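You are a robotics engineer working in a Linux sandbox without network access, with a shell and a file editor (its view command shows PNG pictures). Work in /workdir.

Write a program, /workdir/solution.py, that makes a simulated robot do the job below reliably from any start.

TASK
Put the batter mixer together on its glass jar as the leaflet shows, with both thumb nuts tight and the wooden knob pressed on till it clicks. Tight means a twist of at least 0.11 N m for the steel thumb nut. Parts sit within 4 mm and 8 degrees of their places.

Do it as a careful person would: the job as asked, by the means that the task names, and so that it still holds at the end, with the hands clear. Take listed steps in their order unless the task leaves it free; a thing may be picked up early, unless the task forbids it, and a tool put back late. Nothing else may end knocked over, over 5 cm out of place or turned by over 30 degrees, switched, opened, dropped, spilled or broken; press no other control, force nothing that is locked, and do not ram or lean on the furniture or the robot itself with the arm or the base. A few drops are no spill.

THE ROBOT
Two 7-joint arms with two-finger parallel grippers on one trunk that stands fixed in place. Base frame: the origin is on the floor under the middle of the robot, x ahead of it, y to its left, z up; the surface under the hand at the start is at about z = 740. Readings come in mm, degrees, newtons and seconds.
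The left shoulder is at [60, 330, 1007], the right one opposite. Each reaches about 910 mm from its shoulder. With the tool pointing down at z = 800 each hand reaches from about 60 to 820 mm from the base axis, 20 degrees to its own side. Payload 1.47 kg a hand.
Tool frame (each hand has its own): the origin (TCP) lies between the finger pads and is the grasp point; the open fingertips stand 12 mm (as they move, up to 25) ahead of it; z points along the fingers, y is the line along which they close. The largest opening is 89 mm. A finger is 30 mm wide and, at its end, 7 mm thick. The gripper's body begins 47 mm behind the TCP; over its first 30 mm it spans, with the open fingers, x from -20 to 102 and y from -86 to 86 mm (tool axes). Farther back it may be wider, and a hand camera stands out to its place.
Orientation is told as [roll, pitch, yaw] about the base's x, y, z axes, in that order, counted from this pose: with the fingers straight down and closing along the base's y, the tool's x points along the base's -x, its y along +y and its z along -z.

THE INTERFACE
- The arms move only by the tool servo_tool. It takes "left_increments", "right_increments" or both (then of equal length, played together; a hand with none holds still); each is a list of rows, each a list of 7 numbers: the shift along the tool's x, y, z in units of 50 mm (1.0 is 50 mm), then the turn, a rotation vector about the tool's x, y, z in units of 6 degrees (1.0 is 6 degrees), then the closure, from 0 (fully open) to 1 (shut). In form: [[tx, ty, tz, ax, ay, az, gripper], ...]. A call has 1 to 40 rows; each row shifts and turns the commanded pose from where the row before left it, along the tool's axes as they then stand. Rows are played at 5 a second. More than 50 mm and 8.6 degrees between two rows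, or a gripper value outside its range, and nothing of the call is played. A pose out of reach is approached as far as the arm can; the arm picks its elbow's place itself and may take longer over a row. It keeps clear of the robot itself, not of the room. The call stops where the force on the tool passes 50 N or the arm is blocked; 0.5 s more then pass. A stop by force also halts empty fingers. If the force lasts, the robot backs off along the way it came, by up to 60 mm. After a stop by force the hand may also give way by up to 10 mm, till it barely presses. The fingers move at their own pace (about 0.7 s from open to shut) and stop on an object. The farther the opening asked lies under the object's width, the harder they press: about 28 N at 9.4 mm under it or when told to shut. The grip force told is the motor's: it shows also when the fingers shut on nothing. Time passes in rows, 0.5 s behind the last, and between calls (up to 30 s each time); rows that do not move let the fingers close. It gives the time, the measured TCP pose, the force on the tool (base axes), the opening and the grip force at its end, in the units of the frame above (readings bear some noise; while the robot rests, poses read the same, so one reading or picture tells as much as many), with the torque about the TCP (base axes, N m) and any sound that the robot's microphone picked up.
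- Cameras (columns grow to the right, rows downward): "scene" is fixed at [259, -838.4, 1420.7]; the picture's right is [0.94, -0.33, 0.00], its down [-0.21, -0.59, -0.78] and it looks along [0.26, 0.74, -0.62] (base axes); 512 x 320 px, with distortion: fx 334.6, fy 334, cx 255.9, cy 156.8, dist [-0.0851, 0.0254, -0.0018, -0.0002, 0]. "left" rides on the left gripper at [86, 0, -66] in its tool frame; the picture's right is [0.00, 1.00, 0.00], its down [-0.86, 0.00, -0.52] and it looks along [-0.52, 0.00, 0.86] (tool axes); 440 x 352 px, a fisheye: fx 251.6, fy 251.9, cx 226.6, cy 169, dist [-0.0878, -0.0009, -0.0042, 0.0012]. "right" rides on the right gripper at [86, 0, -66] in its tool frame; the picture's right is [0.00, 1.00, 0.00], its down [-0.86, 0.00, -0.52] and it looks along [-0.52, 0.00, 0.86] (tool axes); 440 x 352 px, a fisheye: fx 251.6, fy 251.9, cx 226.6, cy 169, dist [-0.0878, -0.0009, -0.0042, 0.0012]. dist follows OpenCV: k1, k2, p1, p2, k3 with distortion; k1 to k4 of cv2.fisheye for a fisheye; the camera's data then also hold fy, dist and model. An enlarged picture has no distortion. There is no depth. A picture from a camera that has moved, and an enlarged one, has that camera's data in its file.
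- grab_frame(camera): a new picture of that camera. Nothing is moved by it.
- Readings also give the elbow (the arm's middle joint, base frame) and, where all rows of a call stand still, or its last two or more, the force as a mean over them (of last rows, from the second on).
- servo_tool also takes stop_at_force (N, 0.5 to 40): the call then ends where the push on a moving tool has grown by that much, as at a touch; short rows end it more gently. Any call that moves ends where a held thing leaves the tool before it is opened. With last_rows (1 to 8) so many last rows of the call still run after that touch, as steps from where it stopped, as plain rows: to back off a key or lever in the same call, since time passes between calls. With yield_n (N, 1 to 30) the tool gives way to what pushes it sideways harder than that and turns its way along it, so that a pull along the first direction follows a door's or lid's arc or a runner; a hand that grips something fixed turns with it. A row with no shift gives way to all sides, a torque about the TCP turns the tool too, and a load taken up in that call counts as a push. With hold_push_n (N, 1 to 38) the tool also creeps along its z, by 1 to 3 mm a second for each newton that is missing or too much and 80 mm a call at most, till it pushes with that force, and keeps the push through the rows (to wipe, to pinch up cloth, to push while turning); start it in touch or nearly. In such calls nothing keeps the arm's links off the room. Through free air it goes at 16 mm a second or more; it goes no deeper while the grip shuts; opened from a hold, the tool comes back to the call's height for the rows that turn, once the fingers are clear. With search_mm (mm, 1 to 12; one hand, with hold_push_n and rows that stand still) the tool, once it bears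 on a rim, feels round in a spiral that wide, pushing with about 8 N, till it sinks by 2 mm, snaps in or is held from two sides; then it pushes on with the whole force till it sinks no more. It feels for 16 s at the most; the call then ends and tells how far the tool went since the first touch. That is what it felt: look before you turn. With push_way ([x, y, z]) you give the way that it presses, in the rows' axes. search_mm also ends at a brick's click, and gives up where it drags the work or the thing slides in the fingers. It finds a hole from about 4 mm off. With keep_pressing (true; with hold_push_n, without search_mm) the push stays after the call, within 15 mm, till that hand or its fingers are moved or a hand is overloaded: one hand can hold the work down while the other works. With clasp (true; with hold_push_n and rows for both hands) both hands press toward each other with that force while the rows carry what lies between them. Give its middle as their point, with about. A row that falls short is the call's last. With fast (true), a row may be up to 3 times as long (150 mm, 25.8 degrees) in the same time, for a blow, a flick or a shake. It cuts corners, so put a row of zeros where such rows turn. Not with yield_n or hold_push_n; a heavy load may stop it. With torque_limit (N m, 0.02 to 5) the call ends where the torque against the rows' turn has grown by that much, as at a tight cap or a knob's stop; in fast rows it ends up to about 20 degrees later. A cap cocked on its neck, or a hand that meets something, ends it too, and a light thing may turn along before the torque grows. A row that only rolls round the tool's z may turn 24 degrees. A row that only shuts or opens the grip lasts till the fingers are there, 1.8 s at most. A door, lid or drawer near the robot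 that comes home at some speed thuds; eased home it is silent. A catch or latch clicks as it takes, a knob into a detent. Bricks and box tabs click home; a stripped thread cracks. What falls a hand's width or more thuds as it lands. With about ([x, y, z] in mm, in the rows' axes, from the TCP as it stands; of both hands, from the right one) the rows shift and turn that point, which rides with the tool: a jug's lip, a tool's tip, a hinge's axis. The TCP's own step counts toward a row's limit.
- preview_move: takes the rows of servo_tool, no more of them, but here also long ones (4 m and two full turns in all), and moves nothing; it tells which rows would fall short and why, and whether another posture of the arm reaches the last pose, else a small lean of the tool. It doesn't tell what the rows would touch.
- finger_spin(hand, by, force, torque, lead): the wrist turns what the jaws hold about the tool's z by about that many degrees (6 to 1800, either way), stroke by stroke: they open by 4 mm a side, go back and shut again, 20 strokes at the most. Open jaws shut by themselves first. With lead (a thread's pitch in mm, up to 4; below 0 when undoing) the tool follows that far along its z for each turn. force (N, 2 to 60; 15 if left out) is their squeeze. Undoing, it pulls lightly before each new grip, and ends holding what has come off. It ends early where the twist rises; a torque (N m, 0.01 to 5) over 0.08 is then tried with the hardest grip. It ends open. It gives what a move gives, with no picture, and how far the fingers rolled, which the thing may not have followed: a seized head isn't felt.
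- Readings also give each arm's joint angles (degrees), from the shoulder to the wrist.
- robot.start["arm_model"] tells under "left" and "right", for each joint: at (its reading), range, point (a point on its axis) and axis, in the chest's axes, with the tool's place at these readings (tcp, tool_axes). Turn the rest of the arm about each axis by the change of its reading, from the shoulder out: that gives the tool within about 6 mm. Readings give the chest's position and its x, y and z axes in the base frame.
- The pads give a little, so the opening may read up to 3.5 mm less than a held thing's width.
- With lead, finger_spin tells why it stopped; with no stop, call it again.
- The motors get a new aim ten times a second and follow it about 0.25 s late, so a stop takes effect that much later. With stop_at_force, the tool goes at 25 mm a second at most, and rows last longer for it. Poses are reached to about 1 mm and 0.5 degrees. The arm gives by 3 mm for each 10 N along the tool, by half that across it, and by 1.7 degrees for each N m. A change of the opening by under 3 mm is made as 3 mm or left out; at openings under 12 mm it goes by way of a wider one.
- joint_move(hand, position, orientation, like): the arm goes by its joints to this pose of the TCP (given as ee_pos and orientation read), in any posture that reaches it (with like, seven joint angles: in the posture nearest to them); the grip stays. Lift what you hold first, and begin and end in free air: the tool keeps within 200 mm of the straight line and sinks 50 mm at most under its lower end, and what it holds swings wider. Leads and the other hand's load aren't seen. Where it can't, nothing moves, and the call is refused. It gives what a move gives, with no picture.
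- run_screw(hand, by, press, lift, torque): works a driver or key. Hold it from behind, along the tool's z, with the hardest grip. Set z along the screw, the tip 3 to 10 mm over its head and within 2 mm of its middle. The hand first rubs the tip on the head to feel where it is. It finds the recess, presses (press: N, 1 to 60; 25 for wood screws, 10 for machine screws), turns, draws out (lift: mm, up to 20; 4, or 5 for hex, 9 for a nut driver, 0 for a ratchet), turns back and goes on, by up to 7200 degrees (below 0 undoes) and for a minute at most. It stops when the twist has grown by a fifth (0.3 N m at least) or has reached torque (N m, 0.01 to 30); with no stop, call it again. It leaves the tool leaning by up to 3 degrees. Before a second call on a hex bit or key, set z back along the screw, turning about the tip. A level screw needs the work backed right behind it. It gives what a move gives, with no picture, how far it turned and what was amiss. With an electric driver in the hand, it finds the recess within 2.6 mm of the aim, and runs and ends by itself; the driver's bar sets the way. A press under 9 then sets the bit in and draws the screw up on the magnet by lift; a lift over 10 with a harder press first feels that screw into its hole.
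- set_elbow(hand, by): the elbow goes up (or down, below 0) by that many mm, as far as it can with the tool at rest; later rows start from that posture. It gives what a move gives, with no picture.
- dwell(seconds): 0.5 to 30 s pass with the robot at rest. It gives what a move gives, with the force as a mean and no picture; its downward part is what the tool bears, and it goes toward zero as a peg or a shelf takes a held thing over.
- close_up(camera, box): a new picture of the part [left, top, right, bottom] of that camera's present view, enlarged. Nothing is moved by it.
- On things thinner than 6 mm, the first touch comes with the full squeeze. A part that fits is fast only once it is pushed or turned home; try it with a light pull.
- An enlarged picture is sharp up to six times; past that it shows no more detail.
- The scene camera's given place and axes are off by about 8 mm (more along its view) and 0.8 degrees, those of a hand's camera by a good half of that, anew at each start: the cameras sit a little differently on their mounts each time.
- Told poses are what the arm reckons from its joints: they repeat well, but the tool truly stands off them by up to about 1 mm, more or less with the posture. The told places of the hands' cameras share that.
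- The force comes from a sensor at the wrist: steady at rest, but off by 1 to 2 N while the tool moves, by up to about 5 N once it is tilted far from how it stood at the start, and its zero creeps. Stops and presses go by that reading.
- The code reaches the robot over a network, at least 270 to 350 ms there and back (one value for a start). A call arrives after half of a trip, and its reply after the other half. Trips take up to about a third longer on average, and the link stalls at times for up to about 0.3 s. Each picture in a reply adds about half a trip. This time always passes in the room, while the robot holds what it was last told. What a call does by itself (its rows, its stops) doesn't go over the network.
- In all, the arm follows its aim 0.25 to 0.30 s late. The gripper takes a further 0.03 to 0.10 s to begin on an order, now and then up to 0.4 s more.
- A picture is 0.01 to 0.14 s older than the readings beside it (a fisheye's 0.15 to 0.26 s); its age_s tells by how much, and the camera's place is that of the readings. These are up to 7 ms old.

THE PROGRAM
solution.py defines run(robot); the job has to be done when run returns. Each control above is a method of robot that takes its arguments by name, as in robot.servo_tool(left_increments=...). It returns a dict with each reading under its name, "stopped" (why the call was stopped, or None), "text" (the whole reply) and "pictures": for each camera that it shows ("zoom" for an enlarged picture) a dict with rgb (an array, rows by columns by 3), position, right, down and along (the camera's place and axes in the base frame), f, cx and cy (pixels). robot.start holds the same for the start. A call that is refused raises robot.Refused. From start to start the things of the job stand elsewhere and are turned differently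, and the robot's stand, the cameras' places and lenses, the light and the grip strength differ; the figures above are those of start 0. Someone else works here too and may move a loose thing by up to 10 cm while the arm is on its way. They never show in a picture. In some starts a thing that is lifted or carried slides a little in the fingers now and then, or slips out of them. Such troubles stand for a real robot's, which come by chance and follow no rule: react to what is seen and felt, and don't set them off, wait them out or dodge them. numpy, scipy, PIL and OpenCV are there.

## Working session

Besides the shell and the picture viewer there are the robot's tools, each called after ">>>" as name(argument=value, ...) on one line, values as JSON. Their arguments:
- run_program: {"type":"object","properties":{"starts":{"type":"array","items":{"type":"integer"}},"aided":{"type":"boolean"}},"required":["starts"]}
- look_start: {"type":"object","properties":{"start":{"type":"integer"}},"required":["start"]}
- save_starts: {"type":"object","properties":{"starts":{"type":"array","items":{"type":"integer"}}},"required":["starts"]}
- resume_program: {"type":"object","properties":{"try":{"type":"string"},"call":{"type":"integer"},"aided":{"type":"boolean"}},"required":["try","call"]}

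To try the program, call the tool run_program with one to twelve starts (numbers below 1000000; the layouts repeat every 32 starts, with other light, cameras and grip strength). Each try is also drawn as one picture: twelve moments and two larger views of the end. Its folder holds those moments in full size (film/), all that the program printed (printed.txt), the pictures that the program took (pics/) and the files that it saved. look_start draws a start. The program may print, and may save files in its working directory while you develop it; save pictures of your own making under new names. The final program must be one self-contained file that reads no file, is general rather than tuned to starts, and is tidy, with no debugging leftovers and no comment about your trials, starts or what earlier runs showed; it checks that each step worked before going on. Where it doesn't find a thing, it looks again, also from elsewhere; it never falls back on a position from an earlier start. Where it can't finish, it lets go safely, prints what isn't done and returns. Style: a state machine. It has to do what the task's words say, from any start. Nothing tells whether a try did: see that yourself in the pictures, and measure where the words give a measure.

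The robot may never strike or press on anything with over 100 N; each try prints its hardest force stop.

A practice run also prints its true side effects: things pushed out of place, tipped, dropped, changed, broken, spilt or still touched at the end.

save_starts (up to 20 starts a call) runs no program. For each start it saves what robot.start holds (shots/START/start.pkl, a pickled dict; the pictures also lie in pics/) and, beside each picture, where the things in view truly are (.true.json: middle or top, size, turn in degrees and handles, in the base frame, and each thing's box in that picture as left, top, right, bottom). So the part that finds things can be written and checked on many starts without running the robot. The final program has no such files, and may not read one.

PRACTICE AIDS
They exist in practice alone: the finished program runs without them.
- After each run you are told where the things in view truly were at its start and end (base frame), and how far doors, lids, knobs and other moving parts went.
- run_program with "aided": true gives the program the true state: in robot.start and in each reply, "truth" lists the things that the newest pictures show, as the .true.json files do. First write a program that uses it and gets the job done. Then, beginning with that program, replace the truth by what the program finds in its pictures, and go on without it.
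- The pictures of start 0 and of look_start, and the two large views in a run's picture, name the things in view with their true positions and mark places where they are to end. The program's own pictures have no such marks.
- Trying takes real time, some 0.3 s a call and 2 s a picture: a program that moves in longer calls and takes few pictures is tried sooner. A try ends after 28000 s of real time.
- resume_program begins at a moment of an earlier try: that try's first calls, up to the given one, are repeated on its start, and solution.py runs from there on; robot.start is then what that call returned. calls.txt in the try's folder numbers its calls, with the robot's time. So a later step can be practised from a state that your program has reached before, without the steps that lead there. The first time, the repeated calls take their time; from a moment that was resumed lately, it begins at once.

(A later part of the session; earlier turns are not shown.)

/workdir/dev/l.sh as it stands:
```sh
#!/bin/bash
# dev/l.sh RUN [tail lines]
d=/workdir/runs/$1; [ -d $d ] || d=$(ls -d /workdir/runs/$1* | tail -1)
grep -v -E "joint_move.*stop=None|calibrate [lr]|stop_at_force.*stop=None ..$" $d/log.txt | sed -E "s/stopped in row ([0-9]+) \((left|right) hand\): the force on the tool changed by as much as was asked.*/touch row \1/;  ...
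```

```bash
cd /workdir; dev/l.sh 041_start44 900 230 | grep -v " off " | sed -n '/brass gear 1: choose/,$p' | grep -v -E ": (choose|find|plan|pick)$" | cut -c1-200 | head -150
```

```text
 fit55 identify r brass gear a=0.86 core [670.24 -100.97 757.6 ] tilt 0.2 yaw 102.5
 fit56 identify r bridge a=0.62 core [620.13 -180.89 763.3 ] tilt 2.1 yaw 90.0
 plan none 7.2s
 plan right cost 5.2 gcost 3.5 tilt 0 side -70 pitch 0 g [0. 0. 27.88] room 11.7 open 11 10.2s
 fit57 take r brass gear a=0.83 core [670.42 -100.37 758.03] tilt 1.0 yaw 102.7 d [0.18 0.6 0.43] r [0.71 0.44 0.23]
 fit58 held r brass gear a=0.70 core [670.28 -100.9 803.15] d [-0.18 0.12 -0.03] r [0.04 0.23 -0.32]
== #307 t=777 real=1376 brass gear 1: park
 fit59 identify l brass gear a=0.84 core [484.74 82.74 757.92] tilt 0.3 yaw 52.5
 plan none 13.0s
 plan left cost 6.5 gcost 2.9 tilt 0 side -120 pitch 0 g [0. 0. 26.88] room 11.3 open 11 13.1s
 fit60 take l brass gear a=0.82 core [484.45 82.96 758.14] tilt 0.9 yaw 52.4 d [-0.29 0.23 0.22] r [0.55 -0.35 -0.11]
 fit61 held l brass gear a=0.75 core [484.56 83.75 802.69] d [-0.23 0.03 0.15] r [-0.01 1.05 0.27]
== #334 t=864 real=1493 brass gear 1: park
 fit62 identify l brass gear a=0.83 core [485.12 82.14 758.14] tilt 0.4 yaw 81.5
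 plan none 8.7s
 plan right cost 6.4 gcost 2.9 tilt 0 side 38 pitch 0 g [0. 0. 26.88] room 12.7 open 11 11.0s
 fit63 take r brass gear a=0.82 core [485.98 81.61 758.13] tilt 0.6 yaw 81.5 d [0.86 -0.53 -0.01] r [-0.18 0.21 0.01]
 fit64 held r brass gear a=0.77 core [486.02 81.68 803.34] d [-0.14 0.06 0.11] r [0.01 1.05 -0.06]
== #357 t=937 real=1569 brass gear 1: park
 fit65 identify l brass gear a=0.85 core [484.83 82.78 758.39] tilt 0.5 yaw 104.6
 plan none 9.5s
 plan right cost 6.3 gcost 2.9 tilt 1 side 61 pitch 0 g [0. 0. 26.88] room 11.0 open 11 7.7s
 fit66 take r brass gear a=0.81 core [485.62 82.34 758.52] tilt 0.3 yaw 104.3 d [0.79 -0.44 0.14] r [-0.28 -0. -0.37]
 fit67 held r brass gear a=0.76 core [485.65 81.64 802.97] d [0.04 0.02 0.35] r [-0.03 0.51 -0.13]
== #384 t=1024 real=1648 brass gear 1: park
 fit68 identify l brass gear a=0.83 core [484.15 82.5 758.05] tilt 0.2 yaw 103.8
 plan none 7.0s
 plan left cost 6.5 gcost 2.9 tilt 0 side 34 pitch 0 g [0. 0. 26.88] room 12.6 open 11 4.8s
 fit69 take l brass gear a=0.83 core [484.19 82.49 758.28] tilt 0.4 yaw 104.0 d [0.04 -0. 0.23] r [-0.01 0.19 0.19]
 fit70 held l brass gear a=0.73 core [484.37 83.09 802.56] d [0.08 0.01 0.34] r [-0.01 0.3 0.18]
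== #409 t=1098 real=1713 brass gear 1: park
 fit71 identify l brass gear a=0.83 core [484.97 81.31 758.25] tilt 0.1 yaw 159.5
 plan none 12.8s
 plan right cost 6.5 gcost 2.9 tilt 0 side 90 pitch 0 g [0. 0. 26.88] room 12.3 open 11 7.1s
 fit72 take r brass gear a=0.84 core [486.07 81.28 758.53] tilt 0.3 yaw 159.3 d [1.1 -0.03 0.28] r [-0.17 -0.17 -0.24]
 fit73 held r brass gear a=0.74 core [486.66 81.01 804.02] d [-0.35 0.05 0.14] r [-0.01 0.47 0.22]
== #433 t=1174 real=1795 brass gear 1: park
 fit74 identify l brass gear a=0.86 core [483.29 82.91 758.12] tilt 0.3 yaw -53.6
 plan none 14.9s
 plan left cost 6.5 gcost 2.9 tilt 0 side 31 pitch 0 g [0. 0. 26.88] room 13.9 open 11 5.2s
 fit75 take l brass gear a=0.82 core [483.29 82.8 758.21] tilt 0.2 yaw -53.7 d [0. -0.1 0.09] r [0.05 0.46 -0.05]
 fit76 held l brass gear a=0.75 core [482.9 82.7 803.1] d [-0.16 0.07 0.02] r [0.01 0.35 -0.1 ]
== #464 t=1263 real=1897 brass gear 1: park
 fit77 identify l brass gear a=0.87 core [485.27 81.27 758.21] tilt 0.5 yaw 5.0
 plan none 7.8s
 plan right cost 6.5 gcost 2.9 tilt 0 side 90 pitch 0 g [0. 0. 26.88] room 11.6 open 11 4.9s
 fit78 take r brass gear a=0.84 core [486.22 80.97 758.53] tilt 0.1 yaw 4.9 d [0.95 -0.3 0.31] r [-0.53 -0.28 -0.05]
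 fit79 held r brass gear a=0.74 core [485.72 81.14 803.7 ] d [-0.13 0.04 0.34] r [0.01 0.32 -0.38]
== #487 t=1336 real=1979 brass gear 1: park
 fit80 identify l brass gear a=0.85 core [483.8 82.35 758. ] tilt 0.3 yaw 156.2
 plan none 6.5s
 plan right cost 6.4 gcost 2.9 tilt 0 side 61 pitch 0 g [0. 0. 26.88] room 11.9 open 11 5.3s
 fit81 take r brass gear a=0.81 core [484.86 81.91 758.19] tilt 0.1 yaw 155.9 d [1.06 -0.44 0.19] r [-0.13 0.04 -0.28]
 fit82 held r brass gear a=0.76 core [484.82 81.5 803.25] d [-0.16 0.02 0.06] r [-0.02 0.69 0.06]
== #513 t=1421 real=2063 brass gear 1: park
 #517 right {saf: 5} pos [483.9 83.4 781.8] F [0.4 -1.2 0.7] M [0.12 0.1 0. ] gap 22.6 stop=touch row 31
 fit83 identify l brass gear a=0.83 core [484.44 83.24 757.91] tilt 0.3 yaw 158.7
 plan none 6.4s
 plan right cost 6.3 gcost 2.9 tilt 0 side 64 pitch 0 g [0. 0. 26.88] room 12.1 open 11 4.2s
 fit84 take r brass gear a=0.82 core [485.31 83.06 758.29] tilt 0.1 yaw 158.5 d [0.87 -0.18 0.38] r [-0.15 0.09 -0.25]
 fit85 held r brass gear a=0.77 core [485.59 82.48 803.32] d [-0.15 0.02 0.18] r [-0.03 0.51 0.36]
== #542 t=1511 real=2149 brass gear 1: park
 fit86 identify l brass gear a=0.86 core [484.4 82.26 758.55] tilt 0.5 yaw 155.5
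 plan none 6.6s
 plan right cost 6.5 gcost 2.9 tilt 1 side 35 pitch 0 g [0. 0. 26.88] room 11.9 open 11 4.9s
 fit87 take r brass gear a=0.82 core [485.24 81.95 758.66] tilt 0.5 yaw 155.5 d [0.84 -0.31 0.11] r [-0.17 -0.07 -0.05]
 fit88 held r brass gear a=0.74 core [485.07 81.86 803.34] d [0.07 0.03 0.42] r [-0. 0.98 -0.16]
== #567 t=1593 real=2231 brass gear 1: park
 fit89 identify l brass gear a=0.85 core [483.89 82.05 758.29] tilt 0.4 yaw 1.5
 plan none 6.8s
 plan right cost 6.6 gcost 2.9 tilt 0 side 35 pitch 0 g [0. 0. 26.88] room 12.5 open 11 5.7s
 fit90 take r brass gear a=0.82 core [484.62 81.64 758.44] tilt 0.5 yaw 1.3 d [0.73 -0.42 0.14] r [-0.22 0.08 -0.16]
 fit91 held r brass gear a=0.75 core [484.45 81.43 803.34] d [-0.05 -0.02 0.11] r [-0.03 0.56 0.17]
== #594 t=1677 real=2326 brass gear 1: park
 #595 right {} pos [484.4 81.4 985.2] F [-0.3 -1.1 0.5] M [0.14 -0.01 0.02] gap 0.0 stop=stopped in row 7 (right hand): the held thing left the tool; the commanded pose is now the measured one ['heard
!! ['park', 'lay_down', 'put_down', 'go', 'go', '<genexpr>', '<genexpr>', 'leg', 'line', 'line', 'call'] the brass gear slipped out of the fingers
== #595 t=1681 real=2331 brass gear 1: survey
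 stock rails 620,-181; red gear 699,-375; bridge 621,-182; crank 480,-21; brass gear 413,-50; brass gear 447,122; thumb nut 530,-257; thumb nut 635,-369; knob 495,-116; stand 705,275; stand 705,189; j
 fit92 identify r brass gear a=0.77 core [413.29 -51.43 751.23] tilt 33.1 yaw -167.4
 fit93 identify r crank a=0.89 core [480.22 -22.5 761.41] tilt 0.0 yaw -164.8
 plan left cost 12.2 gcost 5.4 tilt 33 side 22 pitch 0 g [-5.95 -0.8 30.88] room 21.0 open 11 2.3s
 fit94 take l brass gear a=0.79 core [412.85 -51.1 751.21] tilt 32.5 yaw -167.4 d [-0.44 0.33 -0.02] r [-0.26 0.59 -0.08]
 fit95 held l brass gear a=0.72 core [412.06 -51.19 796.15] d [-0.45 0.05 -0.19] r [0.01 0.38 0.15]
== #648 t=1808 real=2486 brass gear 1: fit
 fit96 inspect l plate a=0.71 core [613.51 20.98 871.97] tilt 3.5 yaw -84.3 d [-0.63 -0.45 0.57] r [-0.46 0.43 -0.17]
 fit97 locate l beater a=0.18 core [594.72 47.32 824.87] tilt 0.3 yaw -85.7 d [0.6 2.2 0.14] r [-0.34 0.08 -0.29]
!! ['fit'] the place of the brass gear does not show well
== #654 t=1818 real=2504 brass gear 1: fit
 fit98 inspect l plate a=0.73 core [613.47 20.99 872. ] tilt 3.5 yaw -84.3 d [-0.01 -0.04 0.03] r [-0.02 -0.04 0.02]
 fit99 locate l beater a=0.31 core [595.17 46.91 824.6 ] tilt 0.4 yaw -86.3 d [0.97 2.69 -0.16] r [-0.39 0.13 -0.66]
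 fit100 held l brass gear a=0.70 core [594.45 48.03 903.48] d [-0.12 0.01 0.06] r [0.02 0.24 -0.15]
== #668 t=1847 real=2552 brass gear 1: check
 fit101 inspect l plate a=0.46 core [614.95 21.03 868.29] tilt 2.3 yaw -85.0 d [0.27 1.63 -3.63] r [1.06 -0.59 -0.71]
 fit102 inspect l plate a=0.72 core [614.63 21.44 867.92] tilt 0.1 yaw -85.3
 fit103 locate l brass gear a=0.76 core [595.92 46.85 873.3 ] tilt 0.4 yaw 93.5 d [-1.07 0.96 1.69] r [-0.27 -0.31 0.78]
 fit104 identify l brass gear a=0.61 core [446.1 124.79 762.58] tilt 90.0 yaw 40.2
 plan none 0.1s
 plan left cost 16.9 gcost 1.8 tilt 12 side -50 pitch 90 g [-20.81 6.77 6. ] room 30.0 open 11 1.7s
 fit105 take l brass gear a=0.72 core [445.86 124.94 762.87] tilt 90.1 yaw 40.8 d [-0.24 0.15 0.29] r [0.94 -0.95 0.43]
 fit106 held l brass gear a=0.61 core [445.61 124.63 807.62] d [0.01 0.09 -0.12] r [0.05 -0.03 -0.5 ]
== #689 t=1888 real=2601 brass gear 2: park
 fit107 identify l brass gear a=0.77 core [484.03 71.76 763.16] tilt 90.0 yaw 90.1
 plan none 0.2s
 plan left cost 17.4 gcost 1.1 tilt 1 side -180 pitch 90 g [-5.58 14.87 6. ] room 14.9 open 11 2.5s
 fit108 take l brass gear a=0.78 core [484.04 71.75 763.25] tilt 89.7 yaw 90.0 d [0.01 -0.01 0.1 ] r [0.04 -0.25 -0. ]
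 fit109 held l brass gear a=0.72 core [483.83 71.88 808.21] d [-0.15 0.1 -0.26] r [0.08 0.14 -0.42]
== #712 t=1949 real=2669 brass gear 2: park
 fit110 identify l brass gear a=0.71 core [484.04 72.13 763.57] tilt 89.9 yaw -59.9
 plan none 0.2s
 plan left cost 14.7 gcost 1.4 tilt 15 side -150 pitch 75 g [-6.4 17.08 10.89] room 27.0 open 11 4.4s
 fit111 take l brass gear a=0.80 core [483.96 72.03 763.78] tilt 90.2 yaw -59.8 d [-0.08 -0.1 0.21] r [-0. -0.3 0.08]
 fit112 held l brass gear a=0.79 core [483.82 71.87 807.96] d [0.4 0.04 0.13] r [0.01 -0.16 -0.18]
== #735 t=2012 real=2729 brass gear 2: park
 fit113 identify l brass gear a=0.77 core [485.28 74.78 758.89] tilt 0.7 yaw 120.7
 plan right cost 11.2 gcost 4.8 tilt 15 side 25 pitch 15 g [0.03 0.38 30.62] room 18.9 open 11 7.8s
 fit114 take r brass gear a=0.87 core [486.16 74.91 758.98] tilt 0.4 yaw 120.5 d [0.89 0.13 0.08] r [-0.29 -0.09 -0.21]
 fit115 held r brass gear a=0.66 core [486.29 75.55 803.42] d [-0.19 0.01 0.34] r [0. -0.14 -0.15]
== #763 t=2091 real=2800 brass gear 2: fit
 FAKE SHIFT [-4.07 56.83 0. ]
 fit116 inspect r plate a=0.08 core [611.34 77.74 865.34] tilt 0.5 yaw -89.9 d [0.79 0.6 -2.58] r [-0.37 0.38 4.43]
 fit117 inspect r plate a=0.09 core [598.72 65.87 868.26] tilt 0.6 yaw 127.3
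!! ['fit', 'inspect'] the plate is not where it was
== #769 t=2101 real=2813 brass gear 2: survey
 stock rails 620,-181; red gear 699,-375; bridge 621,-179; crank 479,-22; thumb nut 636,-369; thumb nut 528,-254; knob 495,-116; stand 705,275; stand 705,190; jar 617,21; beater 603,49; beater 598,-3;
== #803 t=2160 real=2892 brass gear 2: fit
 fit118 inspect r plate a=0.72 core [614.93 20.68 867.4 ] tilt 0.1 yaw -85.4 d [2.31 0.11 -0.53] r [-0. 0.03 8.93]
 fit119 inspect r plate a=0.73 core [614.93 20.68 867.39] tilt 0.0 yaw -85.4
 fit120 locate r beater a=0.26 core [601.28 -6.07 820.97] tilt 0.4 yaw 3.1 d [-1.7 1.89 0.89] r [-0.29 -0.26 -1.64]
!! ['fit'] the place of the brass gear does not show well
== #809 t=2182 real=2924 brass gear 2: fit
 fit121 inspect r plate a=0.77 core [615.27 20.73 867.75] tilt 0.0 yaw -85.4 d [-0.02 0.34 0.36] r [-0.03 -0.02 -0.05]
 fit122 locate r beater a=0.28 core [603.05 -8.23 820.23] tilt 0.1 yaw -0.6 d [-0.36 -0.42 -0.21] r [0.07 -0.05 -3.62]
!! ['fit'] the place of the brass gear does not show well
== #815 t=2193 real=2939 brass gear 2: fit
 fit123 inspect r plate a=0.77 core [615.33 20.55 867.63] tilt 0.1 yaw -85.5 d [0.18 0.05 -0.12] r [-0.07 -0.01 -0.06]
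 fit124 locate r beater a=0.28 core [602.62 -8.15 820.06] tilt 0.1 yaw 2.4 d [-0.69 -0.18 -0.25] r [0.02 -0.11 3.06]
 fit125 held r brass gear a=0.62 core [604.04 -7.15 894.93] d [-3.07 -0.17 4.06] r [0.97 -5.07 -3.32]
 #827 right {saf: 5} pos [600.6 -8.4 921.1] F [0.2 -1.8 0.9] M [0.22 0.04 -0.11] gap 22.6 stop=touch row 7
== #831 t=2225 real=2988 brass gear 2: check
 fit126 inspect r plate a=0.73 core [615.16 19.13 867.57] tilt 0.1 yaw -85.1 d [1.4 -0.28 -0.06] r [-0.02 0.03 0.43]
 fit127 locate r brass gear a=0.76 core [601.68 -9.01 873.75] tilt 0.3 yaw -87.6 d [-0.72 -0.84 2.51] r [0.04 -0.29 -0.47]
!! ['check'] the brass gear does not sit right
== #840 t=2237 real=3001 brass gear 2: check
 fit128 inspect r plate a=0.71 core [615.11 19.04 867.7 ] tilt 0.1 yaw -85.1 d [0.09 -0.06 0.13] r [0.17 -0.05 -0.02]
 fit129 locate r brass gear a=0.76 core [601.83 -9.37 874.05] tilt 0.3 yaw -87.8 d [-0.43 -0.62 2.67] r [-0.07 0.31 -0.15]
!! ['check'] the brass gear does not sit right
 fit130 identify r brass gear a=0.79 core [601.57 -9.02 873.85] tilt 0.2 yaw 92.4
 plan right cost 15.6 gcost 4.8 tilt 15 side -28 pitch 15 g [0.2 0.33 30.62] room 2.1 open 5 6.5s
 fit131 take r brass gear a=0.81 core [601.46 -8.9 874.25] tilt 0.5 yaw 92.4 d [-0.1 0.12 0.4 ] r [-0.21 -0.14 0.09]
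 fit132 held r brass gear a=0.75 core [601.45 -8.56 919.12] d [-0.13 0.05 -0. ] r [-0. -0.07 0.12]
```

```bash
cd /workdir; dev/l.sh 041_start44 900 230 | grep -v " off " | sed -n '/ plate: fit/,/brass gear 1: choose/p' | cut -c1-200; echo ......;  dev/l.sh 041_start44 900 230 | grep -v " off " | sed -n '/bridge: choose/,$p' | grep -v -E ": (choose|find|plan|pick)$" | cut -c1-200 | head -24; export OMP_NUM_THREADS=1; python3 /tmp/why.py 041_start44:1053_plan 041_start43:139_plan
```

```text
== #237 t=626 real=1071 plate: fit
 fit50 inspect r jar a=0.68 core [615.78 18.99 764.22] tilt 0.1 yaw -84.2 d [0.25 0.13 0.1 ] r [0.03 -0.13 5.59]
 fit51 locate r beater a=0.32 core [598.97 45.34 822.85] tilt 2.6 yaw -85.6 d [-1.9 1.96 -0.37] r [-1.75 -1.95 -1.68]
 fit52 locate r beater a=0.42 core [601.19 -8.17 824.21] tilt 1.1 yaw 5.7 d [-1.23 0.46 0.99] r [-0.82 -0.77 -0.85]
 fit53 held r plate a=0.68 core [617.31 20.44 907.64] d [-0.18 0.06 0.13] r [-0.04 0. -0.15]
 #259 right {saf: 5} pos [624.4 21.7 901.1] F [0.5 -0.5 0.3] M [0.05 0.11 0.02] gap 10.0 stop=touch row 11
 #261 right {saf: 5} pos [623.5 21.6 901.2] F [0.2 -0.5 0.1] M [0.04 0.06 0.01] gap 10.0 stop=touch row 6
 #263 right {saf: 5} pos [623.3 21.8 901.1] F [0.4 -0.6 -0.1] M [0.02 0.1 0.02] gap 10.0 stop=touch row 6
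 #265 right {saf: 5} pos [623.6 22.8 901.2] F [0.1 -0.7 0.4] M [0.09 0.05 0.02] gap 10.0 stop=touch row 6
 #267 right {saf: 5} pos [622.6 21.3 901.1] F [0.7 -0.4 0.3] M [0.03 0.14 0.02] gap 10.0 stop=touch row 6
 #269 right {saf: 5} pos [623.3 20.5 901. ] F [0.3 -0.5 0.2] M [0.04 0.08 0.02] gap 10.0 stop=touch row 6
 #271 right {saf: 5} pos [623.5 20.7 901.2] F [0.3 -0.6 0.2] M [0.05 0.08 0.02] gap 10.0 stop=touch row 6
 #273 right {saf: 5} pos [624.5 21.8 901.3] F [0.4 -0.8 0.4] M [0.05 0.12 0.02] gap 10.0 stop=touch row 5
 #275 right {saf: 5} pos [624.7 23. 901.7] F [-0.3 -1.2 -0.5] M [0.07 0.06 0.02] gap 10.0 stop=touch row 5
 #277 right {saf: 5} pos [622.7 23.2 901.4] F [0.1 -0.4 0.3] M [0. 0.07 0.02] gap 10.0 stop=touch row 6
 #279 right {saf: 5} pos [622. 22.3 899.2] F [0.3 -0.7 0.6] M [0.07 0.06 0. ] gap 10.0 stop=touch row 7
== #281 t=714 real=1283 plate: check
 fit54 inspect r plate a=0.62 core [614. 20.42 871.36] tilt 2.9 yaw -84.1 d [-0.23 0.01 0.82] r [-1.85 2.11 0.35]
== #288 t=725 real=1297 brass gear 1: choose
......
 fit155 identify r bridge a=0.82 core [620.14 -181.13 763.72] tilt 2.6 yaw 90.0
 plan none 0.3s
 plan right cost 11.6 gcost 1.6 tilt 15 side -91 pitch 15 g [-5.11 0. 23.07] room 10.3 open 11 6.5s
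 fit156 take r bridge a=0.85 core [620.27 -180.73 763.42] tilt 1.1 yaw 89.9 d [0.13 0.4 -0.31] r [-0.07 -1.51 -0.07]
 fit157 held r bridge a=0.77 core [620.17 -180.88 809.1 ] d [-0.62 -0.02 0.2 ] r [0.07 -0.2 0.1 ]
== #980 t=2551 real=3338 bridge: park
 fit158 identify l bridge a=0.19 core [541.69 195.27 769.66] tilt 2.4 yaw 55.4
 fit159 scrutinise l bridge a=0.90 core [538.6 197.78 755.28] tilt 0.4 yaw 60.1
 plan left cost 9.1 gcost 4.4 tilt 0 side 60 pitch 0 g [0. 0. 27.74] room 30.0 open 11 0.8s
 fit160 take l bridge a=0.87 core [539.03 198.1 756.08] tilt 0.2 yaw 59.9 d [0.43 0.32 0.8 ] r [-0.07 -0.39 -0.1 ]
 fit161 held l bridge a=0.79 core [538.71 197.82 800.85] d [-0.42 -0.04 0.35] r [0. -0.09 0.1 ]
== #1005 t=2618 real=3407 bridge: fit
 fit162 inspect l plate a=0.71 core [615.71 18.61 868.06] tilt 0.1 yaw -85.3 d [-0.74 -0.36 0.3 ] r [-0.1 -0. 0.11]
 #1010 left {} pos [618.8 43.6 1038.5] F [0. -0.7 1. ] M [0.13 -0.06 -0.01] gap 0.0 stop=stopped in row 5 (left hand): the held thing left the tool; the commanded pose is now the measured one ['heard:
!! ['fit', 'go', 'go', '<genexpr>', '<genexpr>', 'leg', 'line', 'line', 'call'] the bridge slipped out of the fingers
== #1010 t=2630 real=3426 bridge: survey
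 stock rails 620,-181; bridge 546,67; crank 478,-22; thumb nut 528,-255; thumb nut 635,-369; knob 496,-117; stand 705,275; stand 705,190; jar 618,17; beater 600,43; beater 603,-10; plate 616,19; brass
 fit163 identify l bridge a=0.88 core [546.52 66.91 755.92] tilt 1.2 yaw 45.7
 fit164 identify l crank a=0.86 core [480.01 -22.3 761.66] tilt 0.3 yaw -164.6
 plan none 0.4s
 plan none 0.4s
!! ['plan'] no grasp reaches the bridge
 fit165 identify l bridge a=0.83 core [546.16 67.08 755.87] tilt 0.1 yaw 45.6
 plan none 0.4s
--- 041_start44 1053_plan core [546.52  66.91 755.92] axis [-0.02  0.01  1.  ] board [594.9   22.17 751.99] 0.11 inside 121.7 leaf [ 822.94 -131.05  740.13] [799.77 288.31 739.92]
   near [('crank', array([480., -22., 762.]), 0.0), ('jar', array([618.,  17., 762.]), 0.0), ('beater', array([600.,  43., 819.]), 0.0), ('beater', array([603., -10., 821.]), 0.0), ('plate', array([616.,  19., 868.]), 0.0), ('brass gear', array([597.,  44., 873.]), 0.0), ('brass gear', array([602.,  -9., 874.]), 0.0), ('red gear', array([625.,  19., 877.]), 0.0)]
    {('room', 'jar'): 14}
--- 041_start43 139_plan core [724.09 -41.67 767.04] axis [-0.93 -0.35 -0.13] board [595.28 -29.83 751.99] -0.12 inside 41.2 leaf [ 836.38 -292.8   739.79] [815.97 126.7  740.38]
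   near [('brass gear', array([688.,  71., 762.]), 6.0), ('jar', array([615., -29., 765.]), 0.0), ('beater', array([598.,  -5., 824.]), 0.0)]
    {('reach', -110): 6, ('reach', -120): 8, ('reach', -130): 6, ('reach', -40): 6, ('reach', -50): 8, ('reach', -60): 8, ('room', 'jar'): 66, ('reach', 0): 4, ('reach', -80): 2, ('reach', -10): 2}
```

```bash
cd /workdir; dev/l.sh 041_start43 900 230 | grep -v " off " | sed -n '/beater 2: choose/,$p' | grep -v -E ": (choose|find|plan|pick)$" | cut -c1-230 | head -100
```

```text
 fit34 identify r beater a=0.53 core [724.09 -41.67 767.04] tilt 97.2 yaw -62.1
 plan none 1.0s
 plan none 1.2s
!! ['plan'] no grasp reaches the beater
 fit35 identify r beater a=0.49 core [724.32 -41.44 766.77] tilt 97.1 yaw -62.3
 plan none 0.9s
 plan none 1.0s
!! ['plan'] no grasp reaches the beater
 fit36 identify r beater a=0.52 core [724.39 -41.54 767.36] tilt 97.3 yaw -62.1
 plan none 0.8s
 plan none 1.0s
!! ['plan'] no grasp reaches the beater
 fit37 identify r beater a=0.52 core [724.4 -41.56 766.86] tilt 97.4 yaw -62.1
 plan none 0.9s
 plan none 0.9s
!! ['plan'] no grasp reaches the beater
 fit38 identify r beater a=0.39 core [724.21 -41.73 767.59] tilt 93.6 yaw -66.2
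 fit39 scrutinise r beater a=0.45 core [723.95 -41.78 765.63] tilt 98.8 yaw -61.3
 plan right cost 12.0 gcost 1.5 tilt 9 side 20 pitch 90 g [-14.71 14.71 33. ] room 0.4 open 11 1.1s
 fit40 take r beater a=0.47 core [723.12 -41.71 766.29] tilt 97.3 yaw -62.1 d [-0.82 0.08 0.66] r [-0.33 1.39 0.6 ]
 fit41 held r beater a=0.45 core [723.14 -42.46 809.5 ] d [0.25 -0.1 0.18] r [-0.04 0.57 -0.16]
== #165 t=454 real=855 beater 2: hand_over
 fit42 held r beater a=0.31 core [485.75 39.74 862.64] d [-7.97 0.15 16.96] r [-2.9 36.43 0.82]
 fit43 take l beater a=0.20 core [482.04 38.98 865.39] tilt 86.7 yaw 177.1 d [-3.72 -0.76 2.75] r [-0.47 0.22 -0.03]
!! ['hand_over', 'take'] the beater has shifted
== #173 t=476 real=897 beater 2: park
 fit44 identify r beater a=0.24 core [497.85 -134.15 749.78] tilt 92.8 yaw -146.8
 fit45 scrutinise r beater a=0.35 core [503.67 -141.63 755.97] tilt 78.2 yaw -160.0
 plan right cost 2.5 gcost 0.8 tilt 3 side -58 pitch 75 g [-19.33 19.33 48.52] room 26.9 open 11 1.1s
 fit46 take r beater a=0.33 core [501.27 -138.39 756.13] tilt 78.4 yaw -160.6 d [-2.4 3.23 0.16] r [0.31 -1.02 -0.67]
 fit47 held r beater a=0.30 core [501.11 -138.23 801.17] d [0.03 -0.17 -0.15] r [-0. -1.04 -0.61]
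!! ['pick', 'check_grip'] the beater does not sit in the jaws as it should
== #196 t=534 real=980 beater 2: park
 fit48 identify r beater a=0.35 core [490.39 -111.8 761.2 ] tilt 102.0 yaw 44.8
 fit49 scrutinise r beater a=0.43 core [489.31 -110.99 767.76] tilt 92.7 yaw 35.3
 plan right cost 1.6 gcost 0.0 tilt 3 side 122 pitch 90 g [-14.71 14.71 45. ] room 12.7 open 11 1.0s
 fit50 take r beater a=0.41 core [488.93 -110.64 767.47] tilt 92.6 yaw 35.0 d [-0.38 0.35 -0.29] r [-0.5 0.51 -0.21]
 fit51 held r beater a=0.41 core [489.98 -112.49 810.39] d [-2.2 0.19 2.18] r [-3.02 -0.4 0.09]
== #218 t=591 real=1067 beater 2: hand_over
 fit52 held r beater a=0.34 core [484.51 17.3 888.52] d [0.32 0.22 0.12] r [-0.02 0.29 -0.36]
 fit53 take l beater a=0.37 core [484.62 17.28 887.99] tilt 51.1 yaw 151.5 d [0.11 -0.02 -0.52] r [-0.57 0.15 0.47]
 fit54 held l beater a=0.61 core [482.01 11.46 885.3 ] d [-1.67 0.04 6.07] r [0.12 -1.59 -0.51]
== #233 t=630 real=1131 beater 2: fit
 refused joint_move was refused: it found no way there; nothing moved
 fit55 inspect l jar a=0.52 core [614.96 -29.2 764.47] tilt 0.1 yaw -90.1 d [0.35 -0.02 -0.5 ] r [0.09 -0.17 0.02]
 fit56 held l beater a=0.49 core [600. -55. 936.93] d [0.68 0.03 0.27] r [-0.04 0.44 1.12]
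== #257 t=686 real=1235 beater 2: check
 fit57 inspect l jar a=0.55 core [615.3 -29.36 765.07] tilt 0.2 yaw -89.3 d [0.16 0.35 0.59] r [0.04 0.08 0.77]
 fit58 locate l beater a=0.53 core [598.98 -53.4 824.64] tilt 2.2 yaw 90.8 d [2.19 0.59 0.57] r [-0.38 2.16 -0.01]
 fit59 identify l plate a=0.76 core [593.93 260.16 764.32] tilt 0.0 yaw 34.9
 plan left cost 1.8 gcost 1.1 tilt 0 side 80 pitch 0 g [0. 9. 33.] room 30.0 open 11 5.1s
 fit60 take l plate a=0.76 core [593.82 260.54 764.3 ] tilt 0.1 yaw 34.9 d [-0.11 0.38 -0.02] r [-0.06 0.05 0.03]
 fit61 held l plate a=0.71 core [593.76 260.63 808.96] d [-0.02 -0.06 -0.06] r [-0.04 -0.03 0.39]
== #282 t=735 real=1307 plate: fit
 fit62 inspect l jar a=0.59 core [614.87 -29.29 764.91] tilt 0.1 yaw -90.1 d [-0.08 -0.43 -0.16] r [-0.22 -0.12 -0.84]
 fit63 locate l beater a=0.56 core [597.27 -5.27 823.75] tilt 2.5 yaw -0.2 d [-1.67 -2.02 -0.16] r [1.99 -1.47 -0.23]
 fit64 locate l beater a=0.60 core [598.6 -53.24 823.83] tilt 2.1 yaw 90.4 d [2. 0.22 -0.08] r [-0.04 2.05 0.48]
 fit65 held l plate a=0.68 core [613.26 -29.12 908.62] d [0.13 -0. -0.19] r [-0.04 0.11 -0.13]
== #300 t=774 real=1393 plate: check
 fit66 inspect l plate a=0.68 core [613.83 -29.42 868.82] tilt 0.0 yaw -90.0 d [0.14 -0.18 -1.95] r [0.24 0.19 0.03]
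 fit67 identify l brass gear a=0.82 core [574.95 98.05 757.9 ] tilt 0.3 yaw 50.2
 plan right cost 10.0 gcost 4.2 tilt 15 side 135 pitch 15 g [-0.53 -5.9 30.24] room 20.6 open 11 8.3s
 fit68 take r brass gear a=0.77 core [575.35 98.33 758.16] tilt 0.2 yaw 50.5 d [0.4 0.28 0.27] r [0.42 -0.2 0.22]
 fit69 held r brass gear a=0.69 core [576. 97.93 803.72] d [-0.34 -0. -0.19] r [0.01 -0.09 0.24]
== #326 t=844 real=1462 brass gear 1: fit
 fit70 inspect r plate a=0.72 core [613.75 -28.85 869.01] tilt 0.2 yaw -90.0 d [-0.57 -0.08 0.2 ] r [0.06 0.23 -0.07]
 fit71 locate r beater a=0.29 core [598.26 -2.64 822.68] tilt 0.2 yaw -0.1 d [-0.92 -0.52 0.51] r [0.07 -0.16 0.18]
!! ['fit'] the place of the brass gear does not show well
== #334 t=857 real=1479 brass gear 1: fit
 fit72 inspect r plate a=0.70 core [613.83 -28.75 868.64] tilt 0.2 yaw -90.0 d [-0.1 0.08 -0.37] r [-0.08 -0.04 0.04]
 fit73 locate r beater a=0.30 core [598.38 -2.66 822.07] tilt 0.2 yaw 0.6 d [-0.74 -0.55 0.28] r [0.09 -0.12 0.62]
!! ['fit'] the place of the brass gear does not show well
== #340 t=866 real=1490 brass gear 1: fit
 fit74 inspect r plate a=0.68 core [613.91 -28.86 868.73] tilt 0.1 yaw -90.1 d [0.12 0.07 0.08] r [0.06 -0.04 -0.06]
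 fit75 locate r beater a=0.36 core [598.72 -2.47 823.09] tilt 0.1 yaw 0.9 d [-0.61 -0.19 1.22] r [0.04 -0.07 0.42]
== #346 t=875 real=1500 brass gear 1: park
 fit76 identify l brass gear a=0.82 core [485.8 29.7 758.89] tilt 0.3 yaw 156.7
 plan left cost 10.9 gcost 4.2 tilt 15 side -67 pitch 15 g [-4.28 4.1 30.24] room 11.7 open 11 14.5s
 fit77 take l brass gear a=0.85 core [485.67 29.9 758.81] tilt 0.6 yaw 156.6 d [-0.13 0.2 -0.08] r [0.2 0.58 -0.09]
 fit78 held l brass gear a=0.71 core [484.95 29.45 803.33] d [-0.05 0.01 0.28] r [0.01 0.48 -0.16]
== #370 t=946 real=1568 brass gear 1: fit
 fit79 inspect l plate a=0.73 core [613.86 -28.87 868.42] tilt 0.0 yaw -90.0 d [0.01 -0.04 -0.31] r [-0. -0.07 0.07]
 fit80 locate l beater a=0.37 core [598.44 -3.1 821.97] tilt 0.2 yaw 0.5 d [-0.82 -0.67 0.4 ] r [0.11 -0.13 -0.54]
== #376 t=956 real=1580 brass gear 1: park
 fit81 identify l brass gear a=0.82 core [485.89 30.81 757.75] tilt 0.4 yaw 133.9
 plan right cost 9.0 gcost 3.5 tilt 0 side 39 pitch 0 g [0. 0. 27.88] room 10.7 open 11 7.7s
 fit82 take r brass gear a=0.77 core [485.58 31.13 758.09] tilt 0.5 yaw 134.0 d [-0.3 0.32 0.34] r [0.06 0.24 0.06]
 fit83 held r brass gear a=0.73 core [485.44 30.84 803.15] d [-0.3 -0.02 -0.16] r [-0. 0.81 0.06]
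== #399 t=1022 real=1640 brass gear 1: fit
 fit84 inspect r plate a=0.73 core [613.82 -28.93 868.53] tilt 0.2 yaw -90.1 d [0.05 -0.04 0.11] r [0.06 0.09 -0.08]
 fit85 locate r beater a=0.40 core [598.73 -2.96 822.77] tilt 0.2 yaw 0.3 d [-0.62 -0.64 1.09] r [0.13 -0.08 -0.07]
 refused joint_move was refused: it found no way there; nothing moved
 fit86 held r brass gear a=0.65 core [598.17 -2.33 896.8 ] d [0.03 -0.02 3.71] r [-0.05 0.78 -3.09]
 #420 right {saf: 5} pos [599.1 -5.7 899.4] F [-0.2 0.2 0.1] M [-0.03 -0.06 -0.01] gap 22.4 stop=touch row 18
== #422 t=1068 real=1688 brass gear 1: check
 fit87 inspect r plate a=0.69 core [614.65 -29.36 868.73] tilt 0.1 yaw -90.1 d [0.43 0.83 0.2 ] r [0.07 -0.1 0.01]
 fit88 locate r brass gear a=0.71 core [599.29 -4.33 875.38] tilt 0.7 yaw 0.9 d [-0.18 -0.82 2.5 ] r [0.52 0.46 0.23]
 fit89 identify l brass gear a=0.82 core [688.36 71.44 758.59] tilt 0.1 yaw -164.1
 plan left cost 11.3 gcost 4.2 tilt 15 side 75 pitch 15 g [3.04 5.09 30.24] room 11.7 open 11 4.0s
 fit90 take l brass gear a=0.75 core [689.02 71.8 758.45] tilt 0.2 yaw -164.5 d [0.66 0.36 -0.14] r [-0.09 0.19 -0.44]
```

```bash
cd /workdir; dev/l.sh 041_start43 900 230 | sed -n '/fit90 take/,$p' | grep -v -E ": (choose|find|plan|pick)$" | cut -c1-250 | head -30; for r in 42 61 38 39 60; do echo "== $r"; grep -A3 -B3 -E "held thing left|did not get hold" runs/041_start$r/log.txt | grep -E "held|plan " | cut -c1-200; done;  grep -c ": park" runs/041*/log.txt runs/039*/log.txt runs/035*/log.txt
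```

```text
 fit90 take l brass gear a=0.75 core [689.02 71.8 758.45] tilt 0.2 yaw -164.5 d [0.66 0.36 -0.14] r [-0.09 0.19 -0.44]
 fit91 held l brass gear a=0.65 core [688.69 71.45 802.8 ] d [-0.16 0.08 0.28] r [0. 0.38 -0.26]
== #449 t=1135 real=1745 brass gear 2: fit
 fit92 inspect l plate a=0.71 core [614.46 -29.93 868.49] tilt 0.0 yaw -90.1 d [0.57 -0.19 -0.24] r [-0.13 -0.06 -0.04]
 fit93 locate l beater a=0.31 core [599.16 -55.66 822.22] tilt 0.1 yaw 91.2 d [-0.09 0.55 0.58] r [-0.08 -0.02 0.86]
== #456 t=1147 real=1762 brass gear 2: park
 #459 left {saf: 5} pos [488.6 33.7 784.7] F [0.1 0.5 0.2] M [-0.08 0.01 -0.01] gap 22.4 stop=touch row 31
 fit94 identify l brass gear a=0.79 core [485.42 29.09 758.24] tilt 0.5 yaw -1.1
 plan right cost 10.0 gcost 4.2 tilt 15 side 84 pitch 15 g [-0.53 -5.9 30.24] room 11.8 open 11 8.6s
 fit95 take r brass gear a=0.75 core [485.31 29.16 758.21] tilt 0.3 yaw -1.4 d [-0.11 0.06 -0.03] r [0.08 -0.22 -0.27]
 fit96 held r brass gear a=0.69 core [485.26 28.59 803.28] d [-0.59 0.02 0.04] r [-0.01 0.76 -0.22]
== #478 t=1216 real=1830 brass gear 2: fit
 FAKE SHIFT [-41.51 65.1 0. ]
 fit97 inspect r plate a=0.07 core [570.43 37.48 869.83] tilt 0.1 yaw -72.8 d [-3.15 -1.97 1.35] r [-0.09 0.06 3.96]
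 fit98 inspect r plate a=0.12 core [576.36 41.02 869.33] tilt 0.8 yaw 166.9
!! ['fit', 'inspect'] the plate is not where it was
== #484 t=1226 real=1848 brass gear 2: survey
 #485 right {} pos [417.6 -492.5 1094.5] F [-0.4 0.7 -0.4] M [-0.11 -0.09 -0.01] gap 0.0 stop=stopped in row 24 (right hand): the held thing left the tool; the commanded pose is now the measured one ['heard: thud']
!! ['survey', 'use', 'go', 'go', '<genexpr>', '<genexpr>', 'leg', 'line', 'line', 'call'] the brass gear slipped out of the fingers
== #485 t=1235 real=1857 brass gear 2: survey
 stock rails 620,-229; red gear 436,-353; bridge 622,-227; crank 507,-253; brass gear 577,-291; thumb nut 613,-395; thumb nut 671,-404; knob 707,226; stand 705,140; jar 616,-28; beater 594,-7; beater 606,-58; plate 615,-29; brass 
 fit99 identify r brass gear a=0.18 core [576.44 -292.64 765.31] tilt 85.7 yaw -140.3
 fit100 scrutinise r brass gear a=0.18 core [576.46 -292.68 765.34] tilt 85.9 yaw 39.5
 fit101 identify r bridge a=0.85 core [620.44 -229.28 763.85] tilt 0.1 yaw 90.0
 fit102 identify r brass gear a=0.15 core [574.43 -289.81 765.91] tilt 70.1 yaw 144.9
 fit103 identify r bridge a=0.80 core [620.7 -228.58 763.84] tilt 0.3 yaw 90.0
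!! ['find', 'refute'] the brass gear is not where it seemed to be
== #534 t=1350 real=1985 brass gear 2: survey
 stock rails 620,-229; red gear 437,-353; bridge 623,-229; crank 509,-253; brass gear 380,162; thumb nut 671,-404; thumb nut 613,-395; knob 580,-296; stand 704,226; stand 705,140; jar 616,-29; beater 594,-8; beater 606,-59; plate 
 fit104 identify l brass gear a=0.17 core [378.77 156.62 737.54] tilt 88.0 yaw 91.9
== 42
  fit41 held l beater a=0.46 core [480.71 220.4  816.68] d [-0.12  0.07  0.21] r [-0.04 -0.29 -0.68]
   #194 servo_tool left {} pos [495.  199.8 841.2] F [-0.4  0.1  0.1] M [-0.01 -0.03  0.05] gap 0.0 stop=stopped in row 5 (left hand): the held thing left the tool; the commanded pose is now the measu
   #475 servo_tool right {} pos [440.8 -62.  815.3] F [-0.9  0.5 -0.3] M [-0.08 -0.14  0.  ] gap 0.0 stop=stopped in row 5 (right hand): the held thing left the tool; the commanded pose is now the mea
  fit134 held l knob a=0.47 core [ 570.52 -127.92  809.16] d [-0.17 -0.    0.15] r [ 0.    0.15 -0.08]
   #851 servo_tool left {} pos [ 556.2 -105.9  973.7] F [ 0.  -0.9  0.9] M [0.18 0.04 0.08] gap 0.0 stop=stopped in row 7 (left hand): the held thing left the tool; the commanded pose is now the measu
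== 61
  fit23 held l beater a=0.35 core [666.93 266.97 803.77] d [-0.03  0.05 -0.02] r [ 0.01 -0.23 -0.64]
   #94 servo_tool left {} pos [431.  343.4 888.3] F [0.6 1.1 0.1] M [-0.13  0.08 -0.06] gap 0.0 stop=stopped in row 11 (left hand): the held thing left the tool; the commanded pose is now the measured
== 38
   #215 servo_tool left {} pos [470.5 282.5 836.5] F [ 0.   0.3 -0.4] M [-0.06  0.02 -0.01] gap 0.0 stop=stopped in row 7 (left hand): the held thing left the tool; the commanded pose is now the measu
== 39
== 60
runs/041_start37/log.txt:0
runs/041_start38/log.txt:0
runs/041_start39/log.txt:0
runs/041_start42/log.txt:2
runs/041_start43/log.txt:5
runs/041_start44/log.txt:18
runs/041_start60/log.txt:1
runs/041_start61/log.txt:0
runs/039_start0/log.txt:0
runs/039_start1/log.txt:0
runs/039_start2/log.txt:0
runs/039_start24/log.txt:10
runs/039_start28/log.txt:1
runs/039_start3/log.txt:1
runs/039_start30/log.txt:1
runs/039_start4/log.txt:3
runs/035_start14/log.txt:0
runs/035_start17/log.txt:0
runs/035_start18/log.txt:0
runs/035_start19/log.txt:1
runs/035_start31/log.txt:0
runs/035_start5/log.txt:2
runs/035_start8/log.txt:0
runs/035_start9/log.txt:1
```

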